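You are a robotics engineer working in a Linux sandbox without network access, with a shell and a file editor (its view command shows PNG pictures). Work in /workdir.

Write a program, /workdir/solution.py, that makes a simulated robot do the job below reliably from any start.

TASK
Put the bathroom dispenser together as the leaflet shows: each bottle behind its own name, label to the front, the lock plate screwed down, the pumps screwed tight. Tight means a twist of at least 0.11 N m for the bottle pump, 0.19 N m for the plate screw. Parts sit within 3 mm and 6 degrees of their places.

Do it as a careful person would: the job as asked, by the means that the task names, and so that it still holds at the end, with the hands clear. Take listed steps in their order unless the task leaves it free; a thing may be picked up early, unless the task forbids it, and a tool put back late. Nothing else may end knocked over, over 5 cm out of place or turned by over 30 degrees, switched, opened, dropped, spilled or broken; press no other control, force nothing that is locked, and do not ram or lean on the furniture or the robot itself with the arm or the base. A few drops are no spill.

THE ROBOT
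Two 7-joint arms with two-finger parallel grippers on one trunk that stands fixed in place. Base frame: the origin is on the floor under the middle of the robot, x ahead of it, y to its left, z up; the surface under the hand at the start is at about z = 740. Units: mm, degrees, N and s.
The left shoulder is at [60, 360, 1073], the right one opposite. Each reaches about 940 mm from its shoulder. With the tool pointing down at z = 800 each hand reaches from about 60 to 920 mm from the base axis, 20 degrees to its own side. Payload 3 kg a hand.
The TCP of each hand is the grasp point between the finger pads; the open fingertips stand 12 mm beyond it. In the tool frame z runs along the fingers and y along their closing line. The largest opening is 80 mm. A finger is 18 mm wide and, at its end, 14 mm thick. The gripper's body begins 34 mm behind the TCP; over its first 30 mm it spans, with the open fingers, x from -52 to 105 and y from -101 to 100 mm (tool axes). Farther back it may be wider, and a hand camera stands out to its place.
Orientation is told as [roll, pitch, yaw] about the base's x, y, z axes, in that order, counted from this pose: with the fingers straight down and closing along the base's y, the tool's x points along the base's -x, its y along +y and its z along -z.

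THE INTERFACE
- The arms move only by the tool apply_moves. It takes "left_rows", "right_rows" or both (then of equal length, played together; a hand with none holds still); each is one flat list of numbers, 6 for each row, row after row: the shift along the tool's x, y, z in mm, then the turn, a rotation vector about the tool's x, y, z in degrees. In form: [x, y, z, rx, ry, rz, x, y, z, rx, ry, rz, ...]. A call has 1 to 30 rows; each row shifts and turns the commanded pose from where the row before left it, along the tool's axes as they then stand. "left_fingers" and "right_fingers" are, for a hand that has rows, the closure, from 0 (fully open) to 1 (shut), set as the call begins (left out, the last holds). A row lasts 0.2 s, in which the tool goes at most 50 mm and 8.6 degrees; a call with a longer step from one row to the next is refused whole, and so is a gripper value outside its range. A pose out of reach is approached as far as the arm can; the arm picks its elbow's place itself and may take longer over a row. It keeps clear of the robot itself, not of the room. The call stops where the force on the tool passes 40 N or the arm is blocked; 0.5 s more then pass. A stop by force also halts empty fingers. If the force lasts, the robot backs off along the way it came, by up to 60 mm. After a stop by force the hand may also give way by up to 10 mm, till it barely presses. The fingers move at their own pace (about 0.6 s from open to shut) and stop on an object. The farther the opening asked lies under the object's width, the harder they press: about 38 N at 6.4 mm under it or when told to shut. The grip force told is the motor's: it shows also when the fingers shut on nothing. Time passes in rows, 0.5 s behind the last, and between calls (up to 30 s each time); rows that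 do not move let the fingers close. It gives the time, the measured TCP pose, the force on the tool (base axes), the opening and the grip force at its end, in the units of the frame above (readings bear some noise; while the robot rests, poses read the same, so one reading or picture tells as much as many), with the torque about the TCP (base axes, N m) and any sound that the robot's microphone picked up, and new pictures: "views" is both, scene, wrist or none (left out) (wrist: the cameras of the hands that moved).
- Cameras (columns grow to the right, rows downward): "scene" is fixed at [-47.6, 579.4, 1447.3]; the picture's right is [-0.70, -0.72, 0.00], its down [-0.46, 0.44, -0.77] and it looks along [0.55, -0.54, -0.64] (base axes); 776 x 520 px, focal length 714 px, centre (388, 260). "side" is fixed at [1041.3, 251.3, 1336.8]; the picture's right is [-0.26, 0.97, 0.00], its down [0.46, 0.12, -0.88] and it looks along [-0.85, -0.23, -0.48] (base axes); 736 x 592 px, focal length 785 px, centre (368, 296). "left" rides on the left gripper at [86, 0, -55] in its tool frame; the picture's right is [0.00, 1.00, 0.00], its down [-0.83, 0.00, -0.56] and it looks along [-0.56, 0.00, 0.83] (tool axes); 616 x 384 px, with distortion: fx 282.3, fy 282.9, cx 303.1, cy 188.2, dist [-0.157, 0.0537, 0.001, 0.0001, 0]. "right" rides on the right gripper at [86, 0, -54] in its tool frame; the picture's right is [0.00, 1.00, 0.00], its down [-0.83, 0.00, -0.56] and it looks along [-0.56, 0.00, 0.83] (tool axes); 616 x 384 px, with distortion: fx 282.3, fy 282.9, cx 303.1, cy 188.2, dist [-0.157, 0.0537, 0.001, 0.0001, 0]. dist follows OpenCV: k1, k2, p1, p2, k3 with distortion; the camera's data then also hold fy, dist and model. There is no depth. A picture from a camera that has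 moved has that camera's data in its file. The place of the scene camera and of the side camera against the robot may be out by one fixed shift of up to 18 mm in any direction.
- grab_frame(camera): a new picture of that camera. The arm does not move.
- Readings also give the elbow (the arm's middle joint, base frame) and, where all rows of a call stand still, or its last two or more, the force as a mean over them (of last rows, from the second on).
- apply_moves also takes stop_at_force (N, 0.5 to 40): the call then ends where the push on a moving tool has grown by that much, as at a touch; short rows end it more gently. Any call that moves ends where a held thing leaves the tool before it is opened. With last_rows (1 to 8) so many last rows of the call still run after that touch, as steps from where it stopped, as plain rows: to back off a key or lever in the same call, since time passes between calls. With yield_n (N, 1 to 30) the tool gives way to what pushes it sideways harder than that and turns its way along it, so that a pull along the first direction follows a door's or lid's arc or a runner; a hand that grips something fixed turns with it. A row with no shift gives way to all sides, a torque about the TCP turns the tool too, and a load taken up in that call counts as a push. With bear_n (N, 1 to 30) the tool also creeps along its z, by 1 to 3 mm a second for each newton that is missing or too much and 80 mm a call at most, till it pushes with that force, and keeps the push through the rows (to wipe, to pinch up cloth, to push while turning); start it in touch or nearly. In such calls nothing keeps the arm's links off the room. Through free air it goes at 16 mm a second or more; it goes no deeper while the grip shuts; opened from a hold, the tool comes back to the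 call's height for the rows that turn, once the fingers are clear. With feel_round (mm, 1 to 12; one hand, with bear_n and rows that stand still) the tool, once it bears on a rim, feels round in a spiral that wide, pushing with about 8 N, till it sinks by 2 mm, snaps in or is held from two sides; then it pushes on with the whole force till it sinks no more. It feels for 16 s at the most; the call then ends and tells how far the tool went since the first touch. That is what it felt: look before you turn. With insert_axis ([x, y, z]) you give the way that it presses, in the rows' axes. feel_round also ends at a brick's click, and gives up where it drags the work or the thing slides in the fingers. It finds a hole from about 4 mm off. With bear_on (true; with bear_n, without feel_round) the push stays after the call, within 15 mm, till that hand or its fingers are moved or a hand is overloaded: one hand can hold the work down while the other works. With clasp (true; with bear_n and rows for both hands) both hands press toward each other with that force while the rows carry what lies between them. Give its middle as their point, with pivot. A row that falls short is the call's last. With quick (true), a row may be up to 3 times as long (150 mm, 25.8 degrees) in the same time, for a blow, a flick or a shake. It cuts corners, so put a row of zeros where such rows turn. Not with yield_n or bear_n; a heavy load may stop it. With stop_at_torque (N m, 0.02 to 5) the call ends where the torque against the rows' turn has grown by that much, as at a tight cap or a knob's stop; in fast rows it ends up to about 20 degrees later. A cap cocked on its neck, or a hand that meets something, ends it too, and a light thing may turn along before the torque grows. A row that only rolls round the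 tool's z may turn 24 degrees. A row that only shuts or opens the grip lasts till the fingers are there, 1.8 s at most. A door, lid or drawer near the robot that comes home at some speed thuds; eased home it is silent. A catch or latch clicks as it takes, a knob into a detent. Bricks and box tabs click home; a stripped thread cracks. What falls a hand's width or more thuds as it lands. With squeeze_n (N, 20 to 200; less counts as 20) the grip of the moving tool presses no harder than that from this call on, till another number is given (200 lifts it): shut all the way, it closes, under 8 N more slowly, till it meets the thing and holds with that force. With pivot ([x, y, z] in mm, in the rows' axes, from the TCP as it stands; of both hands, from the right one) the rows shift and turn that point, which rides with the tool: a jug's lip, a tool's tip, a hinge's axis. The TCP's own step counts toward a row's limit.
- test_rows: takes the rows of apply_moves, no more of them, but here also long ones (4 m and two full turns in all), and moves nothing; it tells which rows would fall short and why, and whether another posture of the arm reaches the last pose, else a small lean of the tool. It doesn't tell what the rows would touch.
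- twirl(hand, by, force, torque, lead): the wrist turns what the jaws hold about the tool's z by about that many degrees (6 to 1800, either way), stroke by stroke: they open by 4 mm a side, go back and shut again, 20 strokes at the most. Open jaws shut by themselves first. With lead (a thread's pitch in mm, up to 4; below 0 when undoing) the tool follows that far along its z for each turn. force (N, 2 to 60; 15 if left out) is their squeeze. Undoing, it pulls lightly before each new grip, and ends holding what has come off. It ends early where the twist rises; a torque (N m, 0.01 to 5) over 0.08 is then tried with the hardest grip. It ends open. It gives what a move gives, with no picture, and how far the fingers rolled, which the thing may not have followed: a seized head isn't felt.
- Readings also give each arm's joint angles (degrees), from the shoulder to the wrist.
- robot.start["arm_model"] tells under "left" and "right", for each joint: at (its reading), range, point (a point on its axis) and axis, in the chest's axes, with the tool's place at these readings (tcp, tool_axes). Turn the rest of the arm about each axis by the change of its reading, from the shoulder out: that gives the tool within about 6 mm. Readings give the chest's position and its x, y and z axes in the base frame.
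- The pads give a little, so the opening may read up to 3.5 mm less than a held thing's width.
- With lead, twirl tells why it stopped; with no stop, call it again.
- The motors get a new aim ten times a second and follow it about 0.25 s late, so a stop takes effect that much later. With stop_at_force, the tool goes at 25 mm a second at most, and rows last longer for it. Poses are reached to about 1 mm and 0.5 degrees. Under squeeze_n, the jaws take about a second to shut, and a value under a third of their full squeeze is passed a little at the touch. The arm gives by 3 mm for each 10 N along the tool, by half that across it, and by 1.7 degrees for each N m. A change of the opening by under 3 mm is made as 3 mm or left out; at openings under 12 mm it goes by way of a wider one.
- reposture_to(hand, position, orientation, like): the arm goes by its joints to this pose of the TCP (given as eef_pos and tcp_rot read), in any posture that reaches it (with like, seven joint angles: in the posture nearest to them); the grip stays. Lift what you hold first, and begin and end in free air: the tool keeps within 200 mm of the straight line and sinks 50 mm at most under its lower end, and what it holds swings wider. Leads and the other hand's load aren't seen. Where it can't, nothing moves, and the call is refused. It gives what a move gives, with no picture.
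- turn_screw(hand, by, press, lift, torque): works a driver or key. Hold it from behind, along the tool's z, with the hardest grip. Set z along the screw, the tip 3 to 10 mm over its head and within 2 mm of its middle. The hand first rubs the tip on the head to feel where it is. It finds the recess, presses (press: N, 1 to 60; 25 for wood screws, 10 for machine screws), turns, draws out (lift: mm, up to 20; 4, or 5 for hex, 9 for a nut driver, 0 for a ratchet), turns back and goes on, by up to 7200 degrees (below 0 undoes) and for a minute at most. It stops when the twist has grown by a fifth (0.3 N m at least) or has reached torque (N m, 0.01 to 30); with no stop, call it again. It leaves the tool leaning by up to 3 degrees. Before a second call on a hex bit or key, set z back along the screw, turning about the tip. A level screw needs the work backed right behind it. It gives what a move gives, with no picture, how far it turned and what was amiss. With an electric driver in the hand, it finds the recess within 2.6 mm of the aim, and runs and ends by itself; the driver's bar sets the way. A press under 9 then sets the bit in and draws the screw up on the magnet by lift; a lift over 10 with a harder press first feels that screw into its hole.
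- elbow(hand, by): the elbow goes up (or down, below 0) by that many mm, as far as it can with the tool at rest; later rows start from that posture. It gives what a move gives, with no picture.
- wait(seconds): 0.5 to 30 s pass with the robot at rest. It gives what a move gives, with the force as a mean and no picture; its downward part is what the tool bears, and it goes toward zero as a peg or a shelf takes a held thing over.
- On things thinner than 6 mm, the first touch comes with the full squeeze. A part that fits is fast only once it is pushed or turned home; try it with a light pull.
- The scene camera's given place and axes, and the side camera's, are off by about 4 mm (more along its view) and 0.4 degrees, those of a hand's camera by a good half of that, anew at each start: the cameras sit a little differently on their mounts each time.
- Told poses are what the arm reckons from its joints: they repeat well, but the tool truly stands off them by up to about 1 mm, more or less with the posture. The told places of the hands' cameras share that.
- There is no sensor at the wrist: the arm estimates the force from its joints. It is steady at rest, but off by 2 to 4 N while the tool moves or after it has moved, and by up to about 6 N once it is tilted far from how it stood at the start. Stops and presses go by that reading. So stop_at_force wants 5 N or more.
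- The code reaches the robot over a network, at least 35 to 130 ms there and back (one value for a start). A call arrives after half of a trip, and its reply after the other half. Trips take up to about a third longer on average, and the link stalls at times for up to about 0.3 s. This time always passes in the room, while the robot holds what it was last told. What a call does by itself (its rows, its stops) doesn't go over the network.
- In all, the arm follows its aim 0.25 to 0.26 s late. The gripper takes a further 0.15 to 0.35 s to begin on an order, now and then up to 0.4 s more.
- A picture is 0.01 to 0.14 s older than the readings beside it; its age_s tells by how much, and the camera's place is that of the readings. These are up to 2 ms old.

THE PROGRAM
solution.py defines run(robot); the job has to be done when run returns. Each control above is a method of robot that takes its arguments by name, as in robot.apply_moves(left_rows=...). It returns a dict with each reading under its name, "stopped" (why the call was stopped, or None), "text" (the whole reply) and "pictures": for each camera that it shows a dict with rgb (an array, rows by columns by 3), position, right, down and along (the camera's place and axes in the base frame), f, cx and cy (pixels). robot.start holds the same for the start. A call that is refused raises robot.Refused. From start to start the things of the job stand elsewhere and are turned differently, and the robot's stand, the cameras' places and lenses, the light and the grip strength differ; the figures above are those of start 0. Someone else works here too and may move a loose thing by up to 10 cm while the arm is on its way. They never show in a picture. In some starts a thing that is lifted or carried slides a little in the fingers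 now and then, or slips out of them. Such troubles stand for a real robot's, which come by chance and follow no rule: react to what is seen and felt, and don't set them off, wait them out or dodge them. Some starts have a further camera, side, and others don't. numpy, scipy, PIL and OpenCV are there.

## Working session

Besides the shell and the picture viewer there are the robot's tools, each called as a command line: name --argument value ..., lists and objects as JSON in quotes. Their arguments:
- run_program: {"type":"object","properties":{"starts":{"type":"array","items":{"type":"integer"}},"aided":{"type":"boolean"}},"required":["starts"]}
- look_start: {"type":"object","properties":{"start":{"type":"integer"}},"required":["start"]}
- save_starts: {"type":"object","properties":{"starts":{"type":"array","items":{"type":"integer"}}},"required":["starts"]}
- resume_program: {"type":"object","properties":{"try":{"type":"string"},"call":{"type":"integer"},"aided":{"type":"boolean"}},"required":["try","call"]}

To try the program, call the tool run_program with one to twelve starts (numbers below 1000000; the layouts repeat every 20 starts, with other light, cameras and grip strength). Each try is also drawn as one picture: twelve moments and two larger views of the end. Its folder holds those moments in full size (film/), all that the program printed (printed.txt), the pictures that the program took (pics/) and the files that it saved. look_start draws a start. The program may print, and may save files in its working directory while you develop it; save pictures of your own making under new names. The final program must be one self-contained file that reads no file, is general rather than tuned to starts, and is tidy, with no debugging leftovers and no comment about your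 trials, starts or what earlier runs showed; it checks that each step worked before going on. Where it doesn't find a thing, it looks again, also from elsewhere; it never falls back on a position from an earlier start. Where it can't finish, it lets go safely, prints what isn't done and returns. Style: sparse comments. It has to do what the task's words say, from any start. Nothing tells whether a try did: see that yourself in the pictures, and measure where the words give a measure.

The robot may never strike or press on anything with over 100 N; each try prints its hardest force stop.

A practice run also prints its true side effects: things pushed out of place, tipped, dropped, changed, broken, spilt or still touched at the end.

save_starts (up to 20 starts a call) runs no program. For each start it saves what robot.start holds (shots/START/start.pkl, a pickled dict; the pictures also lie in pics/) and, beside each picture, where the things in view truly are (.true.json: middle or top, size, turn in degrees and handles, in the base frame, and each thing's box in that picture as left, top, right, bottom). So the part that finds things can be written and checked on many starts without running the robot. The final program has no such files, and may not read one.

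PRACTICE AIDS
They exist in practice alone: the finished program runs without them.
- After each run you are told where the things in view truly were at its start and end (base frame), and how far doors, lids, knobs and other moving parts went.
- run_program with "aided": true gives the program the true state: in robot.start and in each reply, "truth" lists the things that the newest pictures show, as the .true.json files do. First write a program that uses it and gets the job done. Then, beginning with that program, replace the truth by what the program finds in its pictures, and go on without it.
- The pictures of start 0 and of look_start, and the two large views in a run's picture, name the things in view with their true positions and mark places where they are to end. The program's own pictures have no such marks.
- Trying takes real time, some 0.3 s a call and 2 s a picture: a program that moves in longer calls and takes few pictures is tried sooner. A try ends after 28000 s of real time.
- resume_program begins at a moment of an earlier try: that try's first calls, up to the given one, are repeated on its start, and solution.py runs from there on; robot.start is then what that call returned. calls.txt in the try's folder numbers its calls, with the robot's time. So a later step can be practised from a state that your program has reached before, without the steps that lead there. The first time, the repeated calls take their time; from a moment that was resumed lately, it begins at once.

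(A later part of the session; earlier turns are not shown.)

```bash
cd /workdir; cat dev/src/g_job.py | sed -n 520,860p; cat dev/src/h_run.py
```

```text
    def locate_head(self, hand, screw):
        view = hand.view()
        hand.check(self.plate, view)
        in_hole = screw.local
        if fit(screw, [view], [self.plate], vec(2, 2, 0, 0, 0, 0), reaches=(3, 2, 2)) < GOOD_MATCH:
            screw.local = in_hole

    def feel_head(self, hand, screw, y):
        """Touches the screw in a post with the shut fingers. Returns how far its head stands proud."""
        hand.check(self.plate)
        head, R = self.plate.seat(0, y, PLATE_THICKNESS + SCREW_HEAD), hand.aim[1]
        hand.grip(0)
        hand.go((head.p + Z * (FINGERTIP + 11), R), step=10.0)
        hand.sink((head.p + Z * (FINGERTIP - 7), R), 6, 1.5)
        proud = hand.pose[0][2] - FINGERTIP - TOUCH_OFFSET - head.p[2]
        screw.pose = raised(head.pose, proud)
        hand.go((screw.p + Z * 24, R), step=10.0)
        hand.grip(20)
        return proud

    def twiddle(self, hand, screw, travel, leaning):
        """Turns a screw with the fingers, as far as takes it down by this much. One that leans is first pinched straight."""
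        (p, R), lead = (screw.p + Z * SCREW.grasps[0].pose[0][2], hand.aim[1]), SCREW_PITCH * STROKE / 360
        lowest = self.plate.at(0, 0, PLATE_THICKNESS)[2] + FINGERTIP + TOUCH_OFFSET + 0.6
        hand.settle((p + Z * 12, R))
        if hand.sink((at_height(p, max(p[2], lowest)), R)):
            raise Trouble("the fingers met something on their way to the screw")
        for turn in (90, -90) * 2 * leaning:
            hand.grip(0, 20)
            hand.grip(20)
            hand.roll(turn)
        for z in np.maximum(lowest, p[2] - np.arange(0, travel, lead)):
            hand.settle((at_height(p, z), R), tolerance=0.6)
            if hand.grip(0, 20) < 6:
                break
            hand.play([[0, 0, min(1.5, z - lowest), 0, 0, 0]])
            hand.roll(STROKE)
            hand.grip(20)
            hand.play([[0, 0, -3, 0, 0, 0]])
            hand.roll(-STROKE)
        hand.grip(20)
        hand.go((p + Z * 15, R), step=8.0)

    def run_down(self, y, rest):
        """Turns a screw in till its head is felt to be no more than this far above the plate."""
        screw = self.screw_in[y]
        hand = self.looker(screw.p)
        hand.reach((screw.p + Z * 30, pointing(self.stroke_start(hand, screw))), 20)
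        proud = self.feel_head(hand, screw, y)
        for _ in range(4):
            if rest + 1.3 < proud < 10:
                leaning = int(proud > SCREW_LOOSE - SCREW_HEAD + 1.6)
                if not leaning:
                    self.locate_head(hand, screw)
                self.twiddle(hand, screw, 0.5 if leaning else proud - rest, leaning)
                proud = self.feel_head(hand, screw, y)
        if proud > -2.5 and self.is_off_post(y, 5):
            del self.screw_in[y]
            self.put_aside(self.fetch(screw, anything))
            raise Trouble("the screw was beside its post")
        if not -2.5 < proud <= rest + 1.3:
            del self.screw_in[y]
            screw.found, screw.phantoms = False, [self.plate.at(0, y, PLATE_THICKNESS)] * bool(proud < 0)
            if 6 < proud < 10:
                self.true_plate(y)
            raise Trouble("the screw does not go down its thread")
        self.proud[screw] = rest

    def driving_room(self, hand, screw):
        start = self.stroke_start(hand, screw)
        return hand.room([(screw.p + Z * 220, pointing(start - turn)) for turn in np.linspace(0, STROKE, 4)]).min()

    def take_driver(self, screw):
        """Brings the screwdriver end-on into a hand that can turn the screw."""
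        loose = [other for other in self.screws if other not in self.done]
        users = [hand for hand in self.hands if all(self.driving_room(hand, other) > 10 for other in loose)]
        users = users or [max(self.hands, key=lambda hand: self.driving_room(hand, screw))]
        if self.driver.held and (self.driver.carrier.other if self.driver.crosswise else self.driver.carrier) not in users:
            self.return_driver()
        if not self.driver.held:
            self.find(self.driver)
            self.driver_home = self.driver_home or Thing(DRIVER, self.driver.pose)
            self.fetch(self.driver, self.to_hands(dict.fromkeys(users, DRIVER.grasps)))
        if self.driver.crosswise:
            self.hand_over(self.driver, DRIVER.grasps)
        return self.driver.carrier

    def driver_is_home(self):
        driver, home = self.driver, self.driver_home
        self.find(driver)
        return not driver.held and norm(driver.middle - home.middle) < 20 and driver.R[:, 2] @ home.R[:, 2] > 0.98

    def return_driver(self):
        driver, homeward = self.driver, self.to_seats(self.driver, [self.driver_home], STEEP)
        if driver.held and not driver.crosswise:
            grasps = self.scene.grasps(self.driver_home)
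            costs = [grasp.cost + min(12, homeward(driver.carrier.other, grasp)) for grasp in grasps]
            self.hand_over(driver, [grasp._replace(cost=cost) for grasp, cost in zip(grasps, costs)])
        if not self.driver_is_home():
            self.set_down(self.fetch(driver, homeward), [self.driver_home])
            driver.found = True
            if not self.driver_is_home():
                raise Trouble("the screwdriver does not lie where it was put")
        self.driver_home = None

    @property
    def tip(self):
        """The tip of the held screwdriver, in the tool's frame."""
        return carry(self.driver.local, DRIVER_TIP)

    def shift_tip(self, tip):
        """Swings and slides the screwdriver in the fingers so that its tip is here."""
        R = spin(swing_between(self.driver.local[1][:, 2], unit(tip))) @ self.driver.local[1]
        self.driver.local = tip - R @ DRIVER_TIP, R

    def locate_bit(self, hand, tool):
        """Looks at the screwdriver's bit against the bare board."""
        hand.bring(tool)
        view = hand.view()
        self.scene.shows(self.driver, [view])
        self.shift_tip(carry(inverse(hand.pose), tip_of(self.driver.at(*DRIVER_TIP), self.driver.R[:, 2], view)))

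    def gauge_bit(self, hand):
        """Touches the plate with the bit, which tells how far along the camera's ray it is."""
        hand.press(4, 5)
        eye, tip = hand.lens.mount[0], self.tip
        deeper = self.driver.at(*DRIVER_TIP)[2] - self.plate.at(0, 0, PLATE_THICKNESS)[2]
        if abs(deeper) > 8:
            raise Trouble("the screwdriver's bit does not reach the plate where it should")
        self.shift_tip(tip + (tip - eye) * deeper / (tip - eye)[2])

    def stroke(self, hand, idle):
        """Turns the screwdriver as far as the wrist goes. Returns whether the screw holds against it."""
        start, row = hand.pose[1], [0, 0, 0, *6.2 * unit(self.tip)]
        for _ in range(3):
            rows = int((STROKE - turn_since(start, hand.pose[1], STROKE / 2)) / 6.2)
            if rows < 2 or not hand.play([row] * rows, pivot=self.tip, bear_n=9, stop_at_torque=0.35):
                break
            twists = [0]
            while len(twists) < 6:
                twists.append(hand.nudge(self.tip, bear_n=9) - idle)
                if np.mean(twists[-2:]) > SCREW_TWIST:
                    return True
        return False

    def draw_bit(self, hand):
        """Eases the twist, so that the bit comes out without lifting the holder."""
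        axis = unit(self.tip)
        for _ in range(4):
            hand.play([[0, 0, 0, *axis * -3], STILL], pivot=self.tip)
            hand.play([[*axis * -5.5, 0, 0, 0]] * 2 + [STILL] * 2)
            if hand.read("wrist_force")[2] > -5:
                break
            hand.play([[*axis * 7, 0, 0, 0]])

    def tighten_screw(self, y):
        screw = self.screw_in[y]
        hand = self.take_driver(screw)
        start = pointing(self.stroke_start(hand, screw))
        beside = 11 * start[:, 1] * np.sign(start[:, 1] @ (self.plate.p - screw.p))
        screw.pose = self.plate.seat(0, y, PLATE_THICKNESS + SCREW_HEAD).pose

        def at(point):
            R = spin(swing_between(start @ unit(self.tip), -Z)) @ start
            return point - R @ self.tip, R

        hand.other.park()
        self.locate_bit(hand, at(self.open_spot() + Z * 40))
        hand.bring(at(screw.p + beside + Z * 14))
        idle = hand.idle_torque(self.tip)
        self.locate_head(hand, screw)
        hand.settle(at(screw.p + beside + Z * 2), self.tip)
        self.gauge_bit(hand)
        for shift in (0, 0, 1.2, -1.2, 0, 0):
            hand.go(at(screw.p + beside + Z * 5))
            self.locate_head(hand, screw)
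            hand.settle(at(screw.p + shift * start[:, 0] + Z * 3), self.tip, 0.25)
            hand.press(9, 5)
            tight = self.stroke(hand, idle)
            self.draw_bit(hand)
            if tight:
                self.done.add(screw)
                return hand.go(hand.above(raised(hand.aim, 25)), step=10.0)
        raise Trouble("the screw does not get tight")

    def set_pump(self, bottle):
        """Stands a pump in a bottle. It will be tight after whole turns, so its nozzle has to point to the front now."""
        seat = bottle.seat(0, 0, BOTTLE_HEIGHT + PUMP_LOOSE, yaw=wrap(self.holder.yaw - bottle.yaw))
        pump = self.spare(self.pumps, self.pump_on, bottle.p)
        self.find(pump)
        if pump.fallen:
            self.stand_up(pump, turned(seat), FLAT_HAND)
        if not pump.held:
            self.read_nozzle(pump)
        for _ in range(3):
            self.fetch(pump, self.to_seats(pump, [seat])).put_in(seat, PUMP_TUBE - PUMP_LOOSE + 10, 3)
            pump.pose = upright(at_height(pump.p, seat.p[2]), pump.yaw)
            self.read_nozzle(pump)
            if abs(wrap(pump.yaw - self.holder.yaw)) < 3.5:
                break
        self.pump_on[bottle], self.to_turn[pump] = pump, 360 * PUMP_TURNS

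    def turn_pump(self, hand, pump, angle):
        """One clockwise stroke on the collar. Where the thread ends, it goes on a little and returns the twist felt."""
        start = min((pointing(pump.yaw + half) for half in (0, 180)),
                    key=lambda R: abs(hand.wrist_angle(pump.p, R) - hand.side * angle / 2 - hand.WRIST_MID))
        over = pump.p + Z * 50, start
        if norm(hand.aim[0] - over[0]) > 10:
            hand.reach(over, 50)
        hand.go(over, opening=50)
        hand.check(pump)
        hand.settle((pump.p + Z * 50, start))
        if hand.sink((pump.p, start), step=8.0):
            raise Trouble("the fingers met something on their way to the pump")
        if hand.grip(0, PUMP.squeeze) < 28:
            raise Trouble("the pump was not gripped well")
        hand.press(4, 3)
        stopped = hand.roll(angle, 20, bear_n=4, stop_at_torque=0.8)
        at_end = angle > 0 and (stopped or self.to_turn[pump] < 190)
        twists = [hand.nudge(bear_n=4) for _ in range(5 if at_end else 0)]
        turned = turn_since(start, hand.pose[1], angle / 2)
        self.to_turn[pump] -= turned
        pump.pose = pump.p - Z * PUMP_PITCH * turned / 360, spin(Z * -turned) @ pump.R
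        hand.grip(61)
        if hand.sink((pump.p + Z * 50, hand.aim[1]), step=8.0):
            raise Trouble("the fingers caught on the pump")
        return np.mean(twists[2:]) - hand.idle_torque() if at_end else None

    def tighten_pump(self, bottle):
        """It is tight when the wrist feels the twist and the nozzle stays behind the fingers."""
        pump = self.pump_on[bottle]
        hand = min(self.hands, key=lambda hand: norm(bottle.p - hand.shoulder) + 0.3 * norm(bottle.p - hand.aim[0]))
        hand.other.park()
        for _ in range(10):
            twist = self.turn_pump(hand, pump, np.clip(self.to_turn[pump], 20, 180))
            if twist is not None:
                lag = self.read_nozzle(pump)
                self.to_turn[pump] += lag
                pump.pose = raised(pump.pose, PUMP_PITCH * lag / 360)
                if lag > 7 and twist > PUMP_TWIST:
                    break
        else:
            raise Trouble("the pump does not get tight")
        if self.to_turn[pump] > 180 or abs(wrap(pump.yaw - self.holder.yaw)) > 5 and self.redone[bottle] < 3:
            self.redone[bottle] += 1
            for _ in range(2 * PUMP_TURNS):
                self.turn_pump(hand, pump, -180)
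            del self.pump_on[bottle]
            raise Trouble("it got tight at the wrong angle")
        self.done.add(pump)

    def pending(self):
        """The steps that are still to do, in their order. The plate is taken before the middle bottle hems it in."""
        if not self.pocket:
            yield "find the parts", self.survey
        first, middle, last = sorted(self.bottles, key=lambda bottle: self.pocket.get(bottle, 0))
        in_hand = self.plate.held and not self.plate.crosswise
        for bottle in (bottle for bottle in (first, last, middle) if bottle not in self.done):
            if bottle is middle and not (in_hand or self.plate_can_wait):
                yield "take the lock plate", self.take_plate
            yield f"seat the {bottle.name}", partial(self.seat_bottle, bottle)
        if self.plate not in self.done:
            yield "lay the lock plate", self.lay_plate
        posts = dict(zip(("left", "right"), POSTS))
        for side, rest in (("right", 2), ("left", 0), ("right", 0)):
            if posts[side] not in self.screw_in:
                yield f"put in the {side} screw", partial(self.start_screw, posts[side])
            if self.proud.get(self.screw_in.get(posts[side]), np.inf) > rest:
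                yield f"turn in the {side} screw", partial(self.run_down, posts[side], rest)
        for side, y in reversed(posts.items()):
            if self.screw_in.get(y) not in self.done:
                yield f"tighten the {side} screw", partial(self.tighten_screw, y)
        if self.driver_home:
            yield "put the screwdriver back", self.return_driver
        for bottle in (first, middle, last):
            if bottle not in self.pump_on:
                yield f"put a pump on the {bottle.name}", partial(self.set_pump, bottle)
            if self.pump_on.get(bottle) not in self.done:
                yield f"tighten the pump on the {bottle.name}", partial(self.tighten_pump, bottle)
        if self.holder not in self.done:
            yield "look the dispenser over", self.look_over

    def look_over(self):
        """Takes both hands well away, and looks at the work from above."""
        views = [self.overview(self.right, self.holder.p)]
        if not self.scene.shows(self.plate, views):
            raise Trouble("the dispenser is not where it was")
        self.done.add(self.holder)

    def let_go(self, hand):
        if hand.load is self.driver:
            self.return_driver()
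        else:
            self.put_aside(hand)

    def recover(self, afresh):
        """Brings both hands into free air and takes stock. To begin afresh, they put down what they were working with."""
        loads = [hand.load for hand in self.hands if hand.load]
        for hand in sorted(self.hands, key=lambda hand: bool(hand.load)):
            hand.retreat()
        for hand in self.hands:
            if hand.load:
                hand.find_load()
        if self.pocket:
            self.find(self.holder)
        for thing in loads:
            thing.found = thing.found or self.look_for(thing)
        for hand in self.hands:
            if afresh and hand.load and (hand.load is not self.plate or self.done.issuperset(self.bottles)):
                self.let_go(hand)

    def assemble(self):
        tries, failed = Counter(), None
        while max(tries.values(), default=0) < TRIES:
            name = "take stock"
            try:
                if failed:
                    self.recover(afresh=tries[failed] % 3 == 0)
                name, step = next(self.pending(), (None, None))
                if not step:
                    return
                step()
                failed = None
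            except Exception as trouble:
                print(f"Could not {name}: {trouble}.")
                tries[name] += 1
                failed = name

    def give_up(self):
        """Puts down what the hands hold and takes them away, as far as that can be done."""
        for action in (Hand.retreat, self.let_go, Hand.park):
            for hand in self.hands:
                if hand.load or action != self.let_go:
                    with suppress(Exception):
                        action(hand)


def run(robot):
    job = Job(Link(robot))
    job.assemble()
    undone = [name for name, _ in job.pending()]
    if undone:
        job.give_up()
        print(f"Not done: {'; '.join(undone)}.")
```

```bash
cd /workdir; sed -n 1,330p dev/src/e_hands.py
```

```text
# ---------------------------------------------------------------- hands in the scene

PARKED, APART = 540.0, 270.0
ACROSS = PARKED - APART
SHUT = 1.6


@lru_cache(None)
def leaning(lean, half):
    return spin(Y * (90 + lean)) @ spin(Z * half)


def fingertips_at(point, R):
    """The tool's pose that has the lowest edge of the fingers at a point."""
    ends = FINGER_ENDS @ R.T
    return point - ends[ends[:, 2] < ends[:, 2].min() + 1].mean(0), R


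class Scene:
    """The things on the board, as last seen."""

    def __init__(self):
        self.floor = TABLE_HEIGHT + BOARD_THICKNESS
        self.board = Thing(BOARD, upright((470, 0, self.floor)), "board", False)
        self.things = []
        self.fixtures = self.add(FIXTURES, "stands", self.board)
        self.leaflet = self.add(LEAFLET, "leaflet", self.board)

    def add(self, model, name, carrier=None):
        self.things.append(Thing(model, upright((0, 0, 0)), name, False, carrier))
        return self.things[-1]

    def resting(self, *but):
        return [thing for thing in self.things if thing.found and not thing.held and thing not in but]

    @property
    def ceiling(self):
        tops = [thing.corners[:, 2].max() for thing in self.resting(self.leaflet)]
        return max([self.floor + POCKET_FLOOR + BOTTLE_HEIGHT, *tops]) + 22

    def on_board(self, points, margin=0.0):
        return np.all(np.abs(carry(inverse(self.board.pose), points)[:, :2]) < BOARD_HALF + margin, axis=1)

    def over_ground(self, points):
        """How far the lowest point is above the board, or above the table beside it."""
        return (points[:, 2] - self.floor + BOARD_THICKNESS * ~self.on_board(points, 8)).min()

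    def obstacles(self, *but):
        return Obstacles(self.resting(*but))

    def backdrop(self):
        """The leaflet, which is the only obstacle that stands taller than the ceiling."""
        return Obstacles([self.leaflet] if self.leaflet.found else [])

    def way_down(self, model, tool, obstacles):
        """The least gap round a hand on its way down to a pose."""
        gap = Obstacles.FAR * (self.over_ground(carry(tool, model.corners)) > 0)
        for height in (4, 15, 35, 70):
            if gap > 2:
                gap = min(gap, obstacles.clearance(model, drawn(tool, height)))
        return gap

    def across(self, thing, side):
        """The grasps at one station of a fallen thing."""
        rolled = spin(Z * thing.roll)
        for lean, half in itertools.product(side.leans, (0, 180)):
            R = rolled @ leaning(lean, half)
            p = Z * side.station - R[:, 2] * side.back
            p += thing.R[2] * max(0, 0.6 - self.over_ground(carry(compose(thing.pose, (p, R)), FINGER_ENDS)))
            yield Grasp((p, R), side.opening, side.width, abs(lean) / 40, True)

    def grasps(self, thing):
        if thing.tipped:
            return [grasp for side in thing.model.sides for grasp in self.across(thing, side)]
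        return thing.model.grasps

    def snatches(self, thing):
        """Grasps that start beside or askew of a hemmed-in thing, which the fingers then drag into line."""
        obstacles, cloud, grasps = self.obstacles(thing), carry(thing.pose, thing.model.cloud), []
        aside, ends = unit(np.cross(Z, thing.R[:, 2])), thing.model.corners[:, 2]
        stations = np.arange(ends.min(), ends.max() + 2, 6)
        for station, skew, offset in itertools.product(stations, range(-40, 41, 10), range(-30, 31, 10)):
            pivot, ghosts = thing.at(0, 0, station), []
            for share in (0.5, 1):
                S = spin(Z * skew * share)
                ghosts.append(Thing(thing.model, (pivot + share * offset * aside + S @ (thing.p - pivot), S @ thing.R)))
            if all(obstacles.clearance(thing.model, raised(ghost.pose, 5)) > 0 for ghost in ghosts) or not (skew or offset):
                for grasp in self.across(ghosts[1], Side(station, 0, 0, (0, 20, -20, 40, -40), 4)):
                    tool = compose(ghosts[1].pose, grasp.pose)
                    x, y, z = carry(inverse(tool), cloud).T
                    opening = 10 * int(np.abs(y[np.abs(x) < 14]).max(initial=0) / 5 + 2)
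                    at_end = station > ends.max() - 20 or station < ends.min() + 5
                    cost = grasp.cost + (abs(skew) + abs(offset)) / 40 + at_end
                    if opening <= 80 and all(np.any((np.abs(x - pad) < 3.5) & (z < FINGERTIP - 3)) for pad in (-3.5, 3.5)):
                        grasps.append(grasp._replace(opening=opening, cost=cost, start=compose(inverse(thing.pose), tool)))
        return grasps

    def pinches(self, screw):
        """Ways to pick a screw up anyhow. The fingers turn it into line as they shut."""
        point = at_height(screw.middle, screw.corners[:, 2].min() + (0.8 if screw.lies else 6))
        leans, grasps = (0, 15, -15, 22, -22, 30, -30, 45, -45, 52, -52), []
        for yaw, lean, aside in itertools.product(range(0, 360, 15), leans, (0, -5, 5)):
            skew = int(abs(wrap(yaw - heading(screw.R[:, 2]), 180))) * int(screw.lies)
            tool = fingertips_at(point + aside * pointing(yaw)[:, 0], pointing(yaw, lean))
            pose = compose(inverse(screw.pose), tool)
            grasps.append(Grasp(pose, 20 + skew // 8, 0, skew / 25 + abs(lean) / 30 + abs(aside) / 4, True, pose))
        return grasps

    def centred(self, thing, grasp, obstacles):
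        """A snatch, begun a little to one side where the hand has more room."""
        (p, R), model, itself = grip_on(thing, grasp), gripper(grasp.opening), Obstacles([thing])
        nudges = sorted(itertools.product((-4, -2, 0, 2, 4), repeat=3), key=norm)
        tool = max(((p + (x, y, 0), spin(Z * 1.2 * yaw) @ R) for x, y, yaw in nudges),
                   key=lambda tool: min(10, self.way_down(model, tool, obstacles), 3 * itself.clearance(model, tool)))
        return grasp._replace(start=compose(inverse(thing.pose), tool))

    def refit(self, thing, views, reaches=NEAR):
        """Fits a thing in the ways that it can have moved where it is, with no more play than it needs."""
        if thing.model is SCREW and not thing.carrier:
            return fit_area(thing, views, self.resting(thing))
        tries, frame = [(thing.pose, FLAT if thing.fallen else thing.model.standing)], LEVEL
        if thing.held:
            hand = thing.carrier
            plays = thing.model.in_hand if views[0].lens is hand.lens else [IN_OTHER_HAND]
            slid = [(thing.p + slide * hand.pose[1] @ hand.slideway, thing.R) for slide in (6, 12)]
            tries = [(thing.pose, play) for play in plays] + [(pose, plays[-1]) for pose in slid]
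            frame = hand.pose[1] @ spin(Y * heading(thing.local[1][::-2, 2]))
        best = -np.inf, None, 0
        for start, play in tries:
            if best[0] < SURE_MATCH:
                thing.pose = start
                if fit(thing, views, self.resting(), play, frame, reaches) > best[0] + 0.1:
                    best = thing.match, thing.pose, thing.support
        thing.pose = best[1]
        for thing.pose in thing.doubles if 0.35 < best[0] < 0.92 else ():
            if fit(thing, views, self.resting(), FLAT, LEVEL, reaches) > best[0] + 0.06 and thing.support > best[2]:
                best = thing.match, thing.pose, thing.support
        thing.match, thing.pose, thing.support = best
        return thing.match

    def shows(self, thing, views, within=np.inf):
        """Whether the views show a thing about where it should be. If so, its pose is refined."""
        if thing.held and not thing.model.in_hand:
            return True
        before = thing.pose
        near = self.refit(thing, views), thing.pose
        if thing.match < SURE_MATCH:
            thing.pose = before
            if self.refit(thing, views, WIDE) < near[0] + 0.1 * (near[0] > GOOD_MATCH):
                thing.match, thing.pose = near
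        if thing.match > GOOD_MATCH and (thing.held or norm(thing.p - before[0]) < within):
            return True
        thing.pose = before
        return False


class Obstacles:
    FAR = 30.0

    def __init__(self, things):
        self.cloud = np.vstack([np.zeros((0, 3))] + [carry(thing.pose, thing.model.cloud) for thing in things])

    def distance(self, point):
        return np.linalg.norm(self.cloud - point, axis=1).min(initial=np.inf)

    def clearance(self, model, pose):
        """The gap round a model at a pose."""
        local, gap = carry(inverse(pose), self.cloud), self.FAR
        local = local[np.all((local > model.corners.min(0) - gap) & (local < model.corners.max(0) + gap), axis=1)]
        for solid in model.solids:
            near = np.all((local > solid.corners.min(0) - gap) & (local < solid.corners.max(0) + gap), axis=1)
            gap = solid.distance(local[near]).min(initial=gap)
            if gap < 0:
                break
        return gap


def grip_on(thing, grasp):
    """The tool's pose as the fingers begin to shut."""
    return compose(thing.pose, grasp.start or grasp.pose)


class Hand(Arm):
    """An arm with its camera and its load, which keeps clear of the scene."""

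    def __init__(self, link, name, scene):
        super().__init__(link, name)
        self.scene, self.other = scene, None
        self.lens = Lens(link.now["pictures"][name], self.pose)
        self.load, self.grasp, self.misses = None, None, []

    @property
    def body(self):
        return Thing(gripper(round(self.width)), self.pose)

    def parts(self, tool):
        """The hand and its load with the tool at a pose."""
        load = [Thing(self.load.model, compose(tool, self.load.local))] if self.load else []
        return [Thing(gripper(round(self.width)), tool), *load]

    def height(self, tool):
        """How far hand and load are above the board."""
        return min(part.corners[:, 2].min() for part in self.parts(tool)) - self.scene.floor

    def above(self, pose, extra=0.0):
        """The pose, raised till hand and load are over everything on the board."""
        return raised(pose, max(0, self.scene.ceiling + extra - self.scene.floor - self.height(pose)))

    def from_other(self, pose):
        """How far the wrist is from the other arm's shoulder."""
        return norm((backed(pose, WRIST_BACK)[0] - self.other.shoulder)[:2])

    def leeway(self, goals):
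        """The least room, up to what is enough, that the joints and the other arm leave on the way through these poses."""
        way = self.way(goals, 40, 20)
        return min(6, self.room(way).min(), min(map(self.from_other, way)) / 5 - 50)

    def reach(self, pose, opening=None):
        if not self.load and self.wound > 95:
            self.park()
        self.travel(pose, opening)
        self.raise_elbow()

    def travel(self, pose, opening):
        """Up, across and down to a pose. The hand turns where the arm has room for it, and rises near the leaflet."""
        if -self.side * pose[0][1] > ACROSS:
            self.other.park(pose[0][1])
        leaflet, start, goal = self.scene.backdrop(), self.above(self.aim), self.above(pose)
        bend = max([], [(start[0], goal[1])], [(goal[0], start[1])], key=lambda bend: self.leeway([start, *bend, goal]))
        for extra in range(0, 161, 20):
            goals = [self.above(end, extra) for end in (start, *bend, goal)]
            parts = [part for tool in self.way(goals, 40, 20) for part in self.parts(tool)]
            if all(part.corners[:, 2].min() > self.scene.ceiling - 8 and leaflet.clearance(part.model, part.pose) > 8
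                   for part in parts):
                break
        goals = goals[norm(goals[0][0] - self.aim[0]) < 2:] + [pose] * (norm(goals[-1][0] - pose[0]) > 0.1)
        if opening is not None and abs(opening - self.width) > 3:
            self.go(*goals[:1])
            self.go(*goals[1:] or goals, opening=opening)
        else:
            self.go(*goals)
        self.feel_load()

    def is_clear(self, start, goal, obstacles):
        """Whether hand and load pass from one pose to the other with room to spare."""
        way = self.way([start, goal], 20, 12)[::-1]
        if not all(self.height(tool) > 10 and self.from_other(tool) > 235
                   and all(obstacles.clearance(part.model, part.pose) > 11 for part in self.parts(tool)) for tool in way):
            return False
        _, room, knuckles = self.postures(way)
        return room.min() > 3 and min(map(obstacles.distance, knuckles)) > WRIST_RADIUS

    def low_ways(self, pose):
        """Ways to a pose that begin low down and rise on the way; first those from which the load would fall least."""
        scene, ends = self.scene, (self.aim, pose)
        heights, top = [self.height(end) for end in ends], scene.ceiling - scene.floor
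        corners = np.vstack([ring(pose[0], radius, 12) for radius in (70, 120, 180)])
        corners = [self.aim[0], pose[0], *corners[scene.on_board(corners, -50)]]
        ways = []
        for low, corner, turned in itertools.product((14, 30, 48, 66, 95, 125), corners, (0, 1)):
            for high in {max(top, heights[1]), max(low, heights[1], top * (heights[1] > 100))}:
                stops = (self.aim[0], 0, max(low, heights[0])), (corner, turned, low), (corner, 1, high), (pose[0], 1, high)
                way = [(at_height(p, ends[end][0][2] + level - heights[end]), ends[end][1]) for p, end, level in stops]
                levels = [heights[0], *(level for _, _, level in stops), heights[1]]
                lengths = [norm(b[0] - a[0]) for a, b in itertools.pairwise([self.aim, *way, pose])]
                ways.append((np.convolve(levels, (1, 1), "valid") @ lengths + 60 * sum(lengths), way))
        return [way for _, way in sorted(ways, key=lambda entry: entry[0])]

    def sidestep(self, obstacles):
        """Takes the load a little aside where it would brush against something on its way up."""
        p, R = self.aim

        def gap(by, top):
            tools = [(p + by + Z * z, R) for z in range(0, top + 1, 20)]
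            return min(obstacles.clearance(part.model, part.pose) for tool in tools for part in self.parts(tool))

        if gap(0, 160) < 4:
            least = min(gap(0, 0), 5) - 1
            ways = [by for radius in (0, 8, 16, 28) for by in ring(0 * Z, radius, 12) if gap(by / 2, 0) > least]
            self.sink((p + max(ways, key=lambda by: min(8, gap(by, 160)) - norm(by) / 10), R))

    def bring(self, pose):
        """Like `reach`, but round things rather than over them, if it is known where they all are."""
        if -self.side * pose[0][1] > ACROSS:
            self.other.park(pose[0][1])
        obstacles, known = self.scene.obstacles(), {}
        if self.load.crosswise and self.height(self.aim) < 40:
            self.sidestep(obstacles)

        def clear(start, goal):
            key = np.round(np.vstack([*start, *goal]), 2).tobytes()
            if key not in known:
                known[key] = self.is_clear(start, goal, obstacles)
            return known[key]

        all_found = all(thing.found or thing.held or thing.model is SCREW for thing in self.scene.things)
        for way in self.low_ways(pose) if all_found and self.height(self.aim) < 130 else ():
            if clear(way[0], way[0]) and all(clear(*leg) for leg in itertools.pairwise(way)):
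                self.go(*way, pose, step=22.0)
                return self.feel_load()
        self.reach(pose)

    def parking(self, y=0.0):
        """A pose that leaves room for the other hand, where it is and at this y. A load stays over the board."""
        if not self.load:
            out = max(ACROSS, self.side * y, self.side * self.other.aim[0][1]) + APART
            return vec(400, self.side * out, 1090), pointing(0)
        spot = np.maximum(self.scene.board.at(-30, self.side * 250, 0), (420, -np.inf, 0))
        turns = [spin(Z * yaw) @ self.aim[1] for yaw in sorted(range(-180, 180, 30), key=abs)]
        poses = [self.above((spot, R)) for R in turns if self.side * R[1, 2] < 0.2]
        return poses[np.argmax(self.room(poses) > 8)]

    def park(self, y=0.0):
        pose = self.parking(y)
        if norm(pose[0] - self.aim[0]) > 15:
            self.travel(pose, None if self.load else 80)
        if not self.load and self.wound > 60:
            with suppress(Trouble):
                self.unwind(*pose)

    def ease(self, poses, grasps, obstacles):
        """What it costs to come down to each pose, open for its grasp; infinite where that can't be done."""
        costs, fair = np.full(len(poses), np.inf), {}
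        for i, ((p, R), grasp) in enumerate(zip(poses, grasps)):
            across, wrist = -self.side * p[1], p - WRIST_BACK * R[:, 2]
            from_own = min(norm((point - self.shoulder)[:2]) for point in (p, wrist))
            missed = sum(norm(p - miss[0]) < 20 and norm(R - miss[1]) < 0.6 for miss in self.misses)
            if (across < ACROSS + 110 * (not self.other.load) and self.from_other((p, R)) > 235
```

```bash
cd /workdir; sed -n 330,620p dev/src/e_hands.py
```

```text
            if (across < ACROSS + 110 * (not self.other.load) and self.from_other((p, R)) > 235
                    and from_own > 265 and R[2, 2] < 0.3 and R[2, 0] > -0.9 and missed < 2):
                gap = self.scene.way_down(gripper(grasp.opening), (p, R), obstacles)
                if gap > 2:
                    fair[i] = (ramp(across, 0, ACROSS) + 1.5 * (across > ACROSS) + 3 * ramp(-from_own, -310, -265)
                               + 4 * ramp(-gap, -10, -2) + 2 * missed)
        if fair:
            ends, top = [poses[i] for i in fair], self.scene.ceiling + 110
            joints, rooms, knuckles = self.postures(ends + [(at_height(p, max(p[2] + 30, top)), R) for p, R in ends])
            for i, q, room, knuckle in zip(fair, joints, rooms.reshape(2, -1).min(0), knuckles):
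                gap = obstacles.distance(knuckle) - WRIST_RADIUS
                if room > 3 and gap > 0:
                    costs[i] = fair[i] + 1.5 * ramp(-room, -18, -3) + 4 * ramp(-gap, -25, 0) + 1.5 * ramp(-q[5], -25, -5)
        return costs

    # looking

    def in_the_way(self, tool):
        moving = {self.other.body: self.other.pose}
        if self.other.load:
            moving[self.other.load] = self.other.load.pose
        if self.load:
            moving[self.load] = compose(tool, self.load.local)
        return moving

    def view(self):
        self.play([STILL], views="wrist")
        return View(self.link.now["pictures"][self.name], self.lens, self.pose, self.width, self.in_the_way(self.pose))

    def view_from(self, pose):
        """A view from a pose, or from as near to it as the arm reaches."""
        inward = unit(at_height(self.shoulder, pose[0][2]) - pose[0])
        poses = [(pose[0] + inward * distance, pose[1]) for distance in range(0, 241, 20)]
        self.reach(poses[np.argmax(self.room(poses) > 8)])
        return self.view()

    def viewpoint(self, at, distance, yaw, pitch=0.0, aside=0.0):
        R = pointing(yaw, pitch)
        ray = R @ spin(Y * -25) @ spin(X * aside) @ Z
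        p = at - ray * distance - R @ self.lens.mount[0]
        return p + ray * (self.above((p, R))[0][2] - p[2]) / ray[2], R

    def look_at(self, points, subject=None, unlike=(), facing=None, distances=(200, 290), pitches=(0, 18, -14)):
        """A view of the points, from the nearest place that shows most of them from a new side."""
        centre, others = points.mean(0), self.scene.resting()
        leans = [(0, 0), (0, 30), (0, -30)] if self.load else [(pitch, 0) for pitch in pitches]
        poses = [self.viewpoint(centre, distance, yaw, *lean)
                 for distance in distances for yaw in range(0, 360, 30) for lean in leans]
        leaflet, here, wrist = self.scene.backdrop(), self.aim[0], self.read("joint angles")[6]
        options = []
        for pose, room in zip(poses, self.room(poses)):
            if room > 8 and self.side * pose[0][1] > -ACROSS and norm((pose[0] - self.other.aim[0])[:2]) > 240:
                sight = Sight(self.lens, pose, self.width, self.in_the_way(pose))
                side = unit(sight.eye[0] - centre)
                cost = norm(pose[0] - here) / 3000 + abs(self.wrist_angle(*pose) - wrist) / 2000
                cost += norm(sight.eye[0] - centre) / 1000 + ramp(-room, -28, -8) / 4
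                cost += max([ramp(side @ unit(view.eye[0] - centre), 0.7, 1) / 2 for view in unlike], default=0)
                behind = points + (points - sight.eye[0]) * (points[:, 2:] - self.scene.floor) / (sight.eye[0] - points)[:, 2:]
                cost += 0.3 * np.mean(~self.scene.on_board(behind))
                cost += 0 if facing is None else ramp(-side @ facing, -0.55, -0.2)
                options.append((cost, sight))
        best, chosen = np.inf, None
        for cost, sight in sorted(options, key=lambda option: option[0]):
            if cost < best and all(leaflet.clearance(part.model, part.pose) > 20 for part in self.parts(sight.hand.pose)):
                cost += 1 - sight.sees(points, others, subject).mean()
                if cost < best:
                    best, chosen = cost, sight.hand.pose
        if chosen is None and max(distances) < 400:
            return self.look_at(points, subject, unlike, facing, (200, 300, 400))
        if chosen is None:
            raise Trouble(f"the {self.name} hand can't look there")
        self.reach(chosen)
        return self.view()

    def check(self, thing, view=None):
        """Refines a thing's pose from where the hand is. A doubt that another look has cleared is not raised twice."""
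        view, (p, R), match = view or self.view(), thing.pose, thing.match
        in_view = view.sees(thing.marks, self.scene.resting(), thing).mean() > 0.3
        if in_view and not self.scene.shows(thing, [view], 25):
            thing.match = match
            if thing.doubted is None or norm(thing.doubted - thing.local[0]) > 3:
                thing.doubted = thing.local[0]
                thing.phantoms += [thing.middle] * (thing.carrier is None)
                raise Trouble(f"the {thing.name} is not where it was")
        if not thing.held and thing.match < min(SURE_MATCH, match - 0.2) and norm(thing.p - p) < 5:
            thing.match, thing.pose = match, (p, R)
        if R[:, 2] @ thing.R[:, 2] < 0:
            raise Trouble(f"the {thing.name} lies the other way round")

    # handling

    @property
    def hold(self):
        """The grasp as it is now."""
        return self.grasp._replace(pose=inverse(self.load.local))

    @property
    def load_slid(self):
        return abs(self.width - self.grasp.width) > 3 or self.width < SHUT

    @property
    def slideway(self):
        """The way in which a load slides between the pads, in the tool's frame."""
        return unit(-self.pose[1][2] * (1, 0, 1) + 0.01 * Z)

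    def feel_load(self):
        if self.load and self.load_slid:
            raise Trouble(f"the {self.load.name} slipped in the fingers")

    def span(self, local):
        """How wide the load is between the pads, at this pose in the tool's frame."""
        x, y, z = carry(local, self.load.model.cloud).T
        between = y[(np.abs(x) < 9.5) & (z > -8) & (z < FINGERTIP)]
        return np.ptp(between) if len(between) else 0.0

    def find_load(self):
        """Finds the load again where it has slid in the fingers. If they now hold another part of it, the grasp is rough."""
        thing, views, slid = self.load, [self.view()], self.load_slid
        if not slid and self.scene.shows(thing, views):
            return
        (p, R), down, step = thing.local, self.slideway, min(6, np.ptp(thing.model.corners[:, 2]) / 8)
        slides = [n * step for n in range(-1, 11) if abs(self.span((p + n * step * down, R)) - self.width - 1) < 4]
        likeliest = np.median(slides) if slid and slides else 0
        best = 0, 0, (p + likeliest * down, R)
        for reaches, guesses in ((NEAR, itertools.product((0, -1, 1), slides[:5] or [0], (0, -8, 8, -16, 16, -26, 26))),
                                 (WIDE, itertools.product([0], step * np.arange(-1, 5), range(-120, 49, 8)))):
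            for x, slide, tilt in guesses if best[1] < 0.6 else ():
                thing.local = spin(Y * tilt) @ (p + slide * down) + step * x * X, spin(Y * tilt) @ R
                match = fit(thing, views, self.scene.resting(), SLID, self.pose[1], reaches)
                match -= min(0.12, 0.03 * norm([x, (slide - likeliest) / step, tilt / 10]))
                if match > GOOD_MATCH and thing.support > 55 and match + thing.support / 300 > best[0]:
                    best = match + thing.support / 300, match, thing.local
        thing.local, thing.doubted = best[2], None
        rough = self.grasp.rough or slid and thing.model is not DRIVER or norm(rotvec_of(R.T @ thing.local[1])) > 30
        self.grasp = self.hold._replace(width=self.width, rough=rough)

    def is_caught(self):
        """Whether a light pull shows that the load hangs in a thread."""
        thing, start = self.load, self.aim
        if (thing.model not in (SCREW, PUMP) or thing.p[2] < self.scene.floor + POST_HEIGHT
                or self.scene.obstacles().clearance(thing.model, thing.pose) > 5):
            return False
        self.play([STILL] * 3)
        before = self.read("wrist_force")[2]
        self.play(self.rows([raised(start, 6)], 3.0) + [STILL] * 3)
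        caught = self.read("wrist_force")[2] < np.clip(before, -1, 2) - 5
        if caught:
            self.play(self.rows([start], 3.0))
        return caught

    def unthread(self):
        """Turns the load back till it is free. Returns whether it is."""
        for _ in range(4):
            if not self.is_caught():
                return True
            p, R = self.load.pose
            self.play(self.rows([self.holding_at((p, spin(Z * 35) @ R))], 10.0))
        return False

    def rise(self, extra):
        """Goes up till it is this far over everything. Returns whether it got there."""
        for _ in range(12):
            top = self.above(self.aim, extra)
            if top[0][2] < self.aim[0][2] + 5:
                return True
            if self.strained:
                self.hoist(min(30, top[0][2] - self.aim[0][2]))
            elif self.play(self.rows([top], 15.0)) and not self.strained:
                break
        return False

    def retreat(self):
        """Leaves whatever it was at, into free air, in the usual posture."""
        self.play([STILL] * 3)
        if self.load and (self.grip(0) < SHUT or not self.unthread()):
            self.load.found = False
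            self.leave(None)
        if not self.load:
            self.grip(min(80, self.width + 18))
            meeting = self.other.load and norm(self.other.pose[0] - self.pose[0]) < 220
            self.play(self.rows([backed(self.aim, 100 if meeting else 20)], 8.0))
        with suppress(Trouble):
            if self.rise(30) and (self.strained or self.wound > 60) and self.rise(60):
                self.unwind(*self.above(self.aim, 100) if self.load else self.parking())
        self.strained = False
        if not self.load:
            self.grip(80)

    def close_on(self, thing, grasp):
        off = self.pose[1].T @ (grip_on(thing, grasp)[0] - self.pose[0])
        width = self.grip(0, thing.model.squeeze)
        if not (SHUT < width < grasp.opening - 5 if grasp.start else grasp.width - 4.5 < width < grasp.width + 2):
            self.grip(grasp.opening)
            thing.found = thing.held or thing.model is not SCREW
            raise Trouble(f"the {thing.name} was not gripped well")
        p, R = inverse(grasp.pose)
        thing.carrier, thing.local = self, (p + off * (1, 0, 1), R)
        self.load, self.grasp = thing, grasp._replace(width=width)

    def pick(self, thing, grasp):
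        def over():
            return drawn(grip_on(thing, grasp), drop)

        drop = thing.corners[:, 2].max() + 24 - grip_on(thing, grasp)[0][2]
        self.misses.append(grip_on(thing, grasp))
        self.reach(self.above(over()), grasp.opening)
        self.check(thing)
        self.go(over())
        self.check(thing)
        self.settle(over())
        if self.sink(grip_on(thing, grasp)) and self.pose[0][2] > grip_on(thing, grasp)[0][2] + 1.5:
            raise Trouble(f"the fingers met something on their way to the {thing.name}")
        self.close_on(thing, grasp)
        self.misses.pop()
        if not self.unthread():
            raise Trouble(f"the {thing.name} hangs in its thread")
        self.shift(Z * 14, step=7.0)
        self.feel_load()

    def push(self, thing, start, way):
        """Pushes a thing along with the shut fingers."""
        over = drawn(start, thing.corners[:, 2].max() + 25 - start[0][2])
        self.misses.append(start)
        self.other.park()
        self.reach(self.above(over), 0)
        self.check(thing)
        self.go(over)
        self.settle(over)
        if self.sink(raised(start, 6)) or self.sink(start, 6, 1.5) and self.pose[0][2] > start[0][2] + 3:
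            raise Trouble(f"the fingers met something on their way to the {thing.name}")
        level = max(start[0][2], self.pose[0][2] + 0.4)
        self.sink((at_height(start[0] + way + 4 * unit(way), level), start[1]), 15)
        thing.pose = thing.p + at_height(self.pose[0] - start[0], 0) - 4 * unit(way), thing.R
        self.go((self.aim[0] - 3 * unit(way), start[1]), drawn(self.aim, 20), step=8.0)
        self.go(self.above(self.aim))

    def holding_at(self, pose):
        """The tool's pose that puts the load at this pose."""
        return compose(pose, inverse(self.load.local))

    def easiest(self, seats):
        """The seat that the load is most easily put on."""
        poses = [raised(self.holding_at(seat.pose), 4 * self.grasp.rough) for seat in seats]
        costs = self.ease(poses, [self.grasp] * len(poses), self.scene.obstacles())
        if not np.isfinite(costs.min()):
            raise Trouble(f"the {self.name} hand can't put the {self.load.name} in its place")
        return seats[np.argmin(costs + [norm(rotvec_of(R.T @ self.aim[1])) / 1000 for _, R in poses])]

    def hover(self, seat, height):
        """Brings the load over a seat, looking at the load and at what it is to go on."""
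        self.other.park()
        self.bring(raised(self.holding_at(seat.pose), height + 10))
        for _ in range(2):
            view = self.view()
            self.check(self.load, view)
            if seat.carrier in self.scene.things and not self.scene.shows(seat.carrier, [view], 25):
                self.check(seat.carrier.carrier or seat.carrier, view)
            self.settle(raised(self.holding_at(seat.pose), height), self.load.local[0])

    def lower(self, pose, force=8.0):
        """Lowers the load till it rests. Returns how far it stays above the pose."""
        tool = self.holding_at(pose)
        if self.aim[0][2] < tool[0][2] + 16 or not self.sink(raised(tool, 4), force):
            self.sink(raised(tool, -9), force, 1.5)
        self.feel_load()
        return self.load.p[2] - pose[0][2]

    def lower_in(self, pose, slack=2.0, depth=5.0):
        """Lowers the load into its place, feeling round for the opening where it stands on a rim."""
        gap, before = self.lower(pose), np.inf
        while slack < gap < before - 2:
            self.play([STILL] * 2, bear_n=6, feel_round=4, insert_axis=(self.aim[1].T @ -Z).tolist())
            before, gap = gap, self.lower((at_height(self.load.p, pose[0][2]), self.load.R))
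        if not -depth < gap <= slack:
            raise Trouble(f"the {self.load.name} does not come to rest in its place")

    def leave(self, onto):
        self.load.pass_to(onto)
        self.load = None

    def withdraw(self, opening):
        self.grip(opening)
        self.go(backed(self.aim, 20), step=8.0)
        self.go(self.above(self.aim))

    def put_in(self, seat, height, slack=2.0):
        self.hover(seat, height)
        self.lower_in(seat.pose, slack)
        self.leave(seat.carrier)
        self.withdraw(self.grasp.opening)
```

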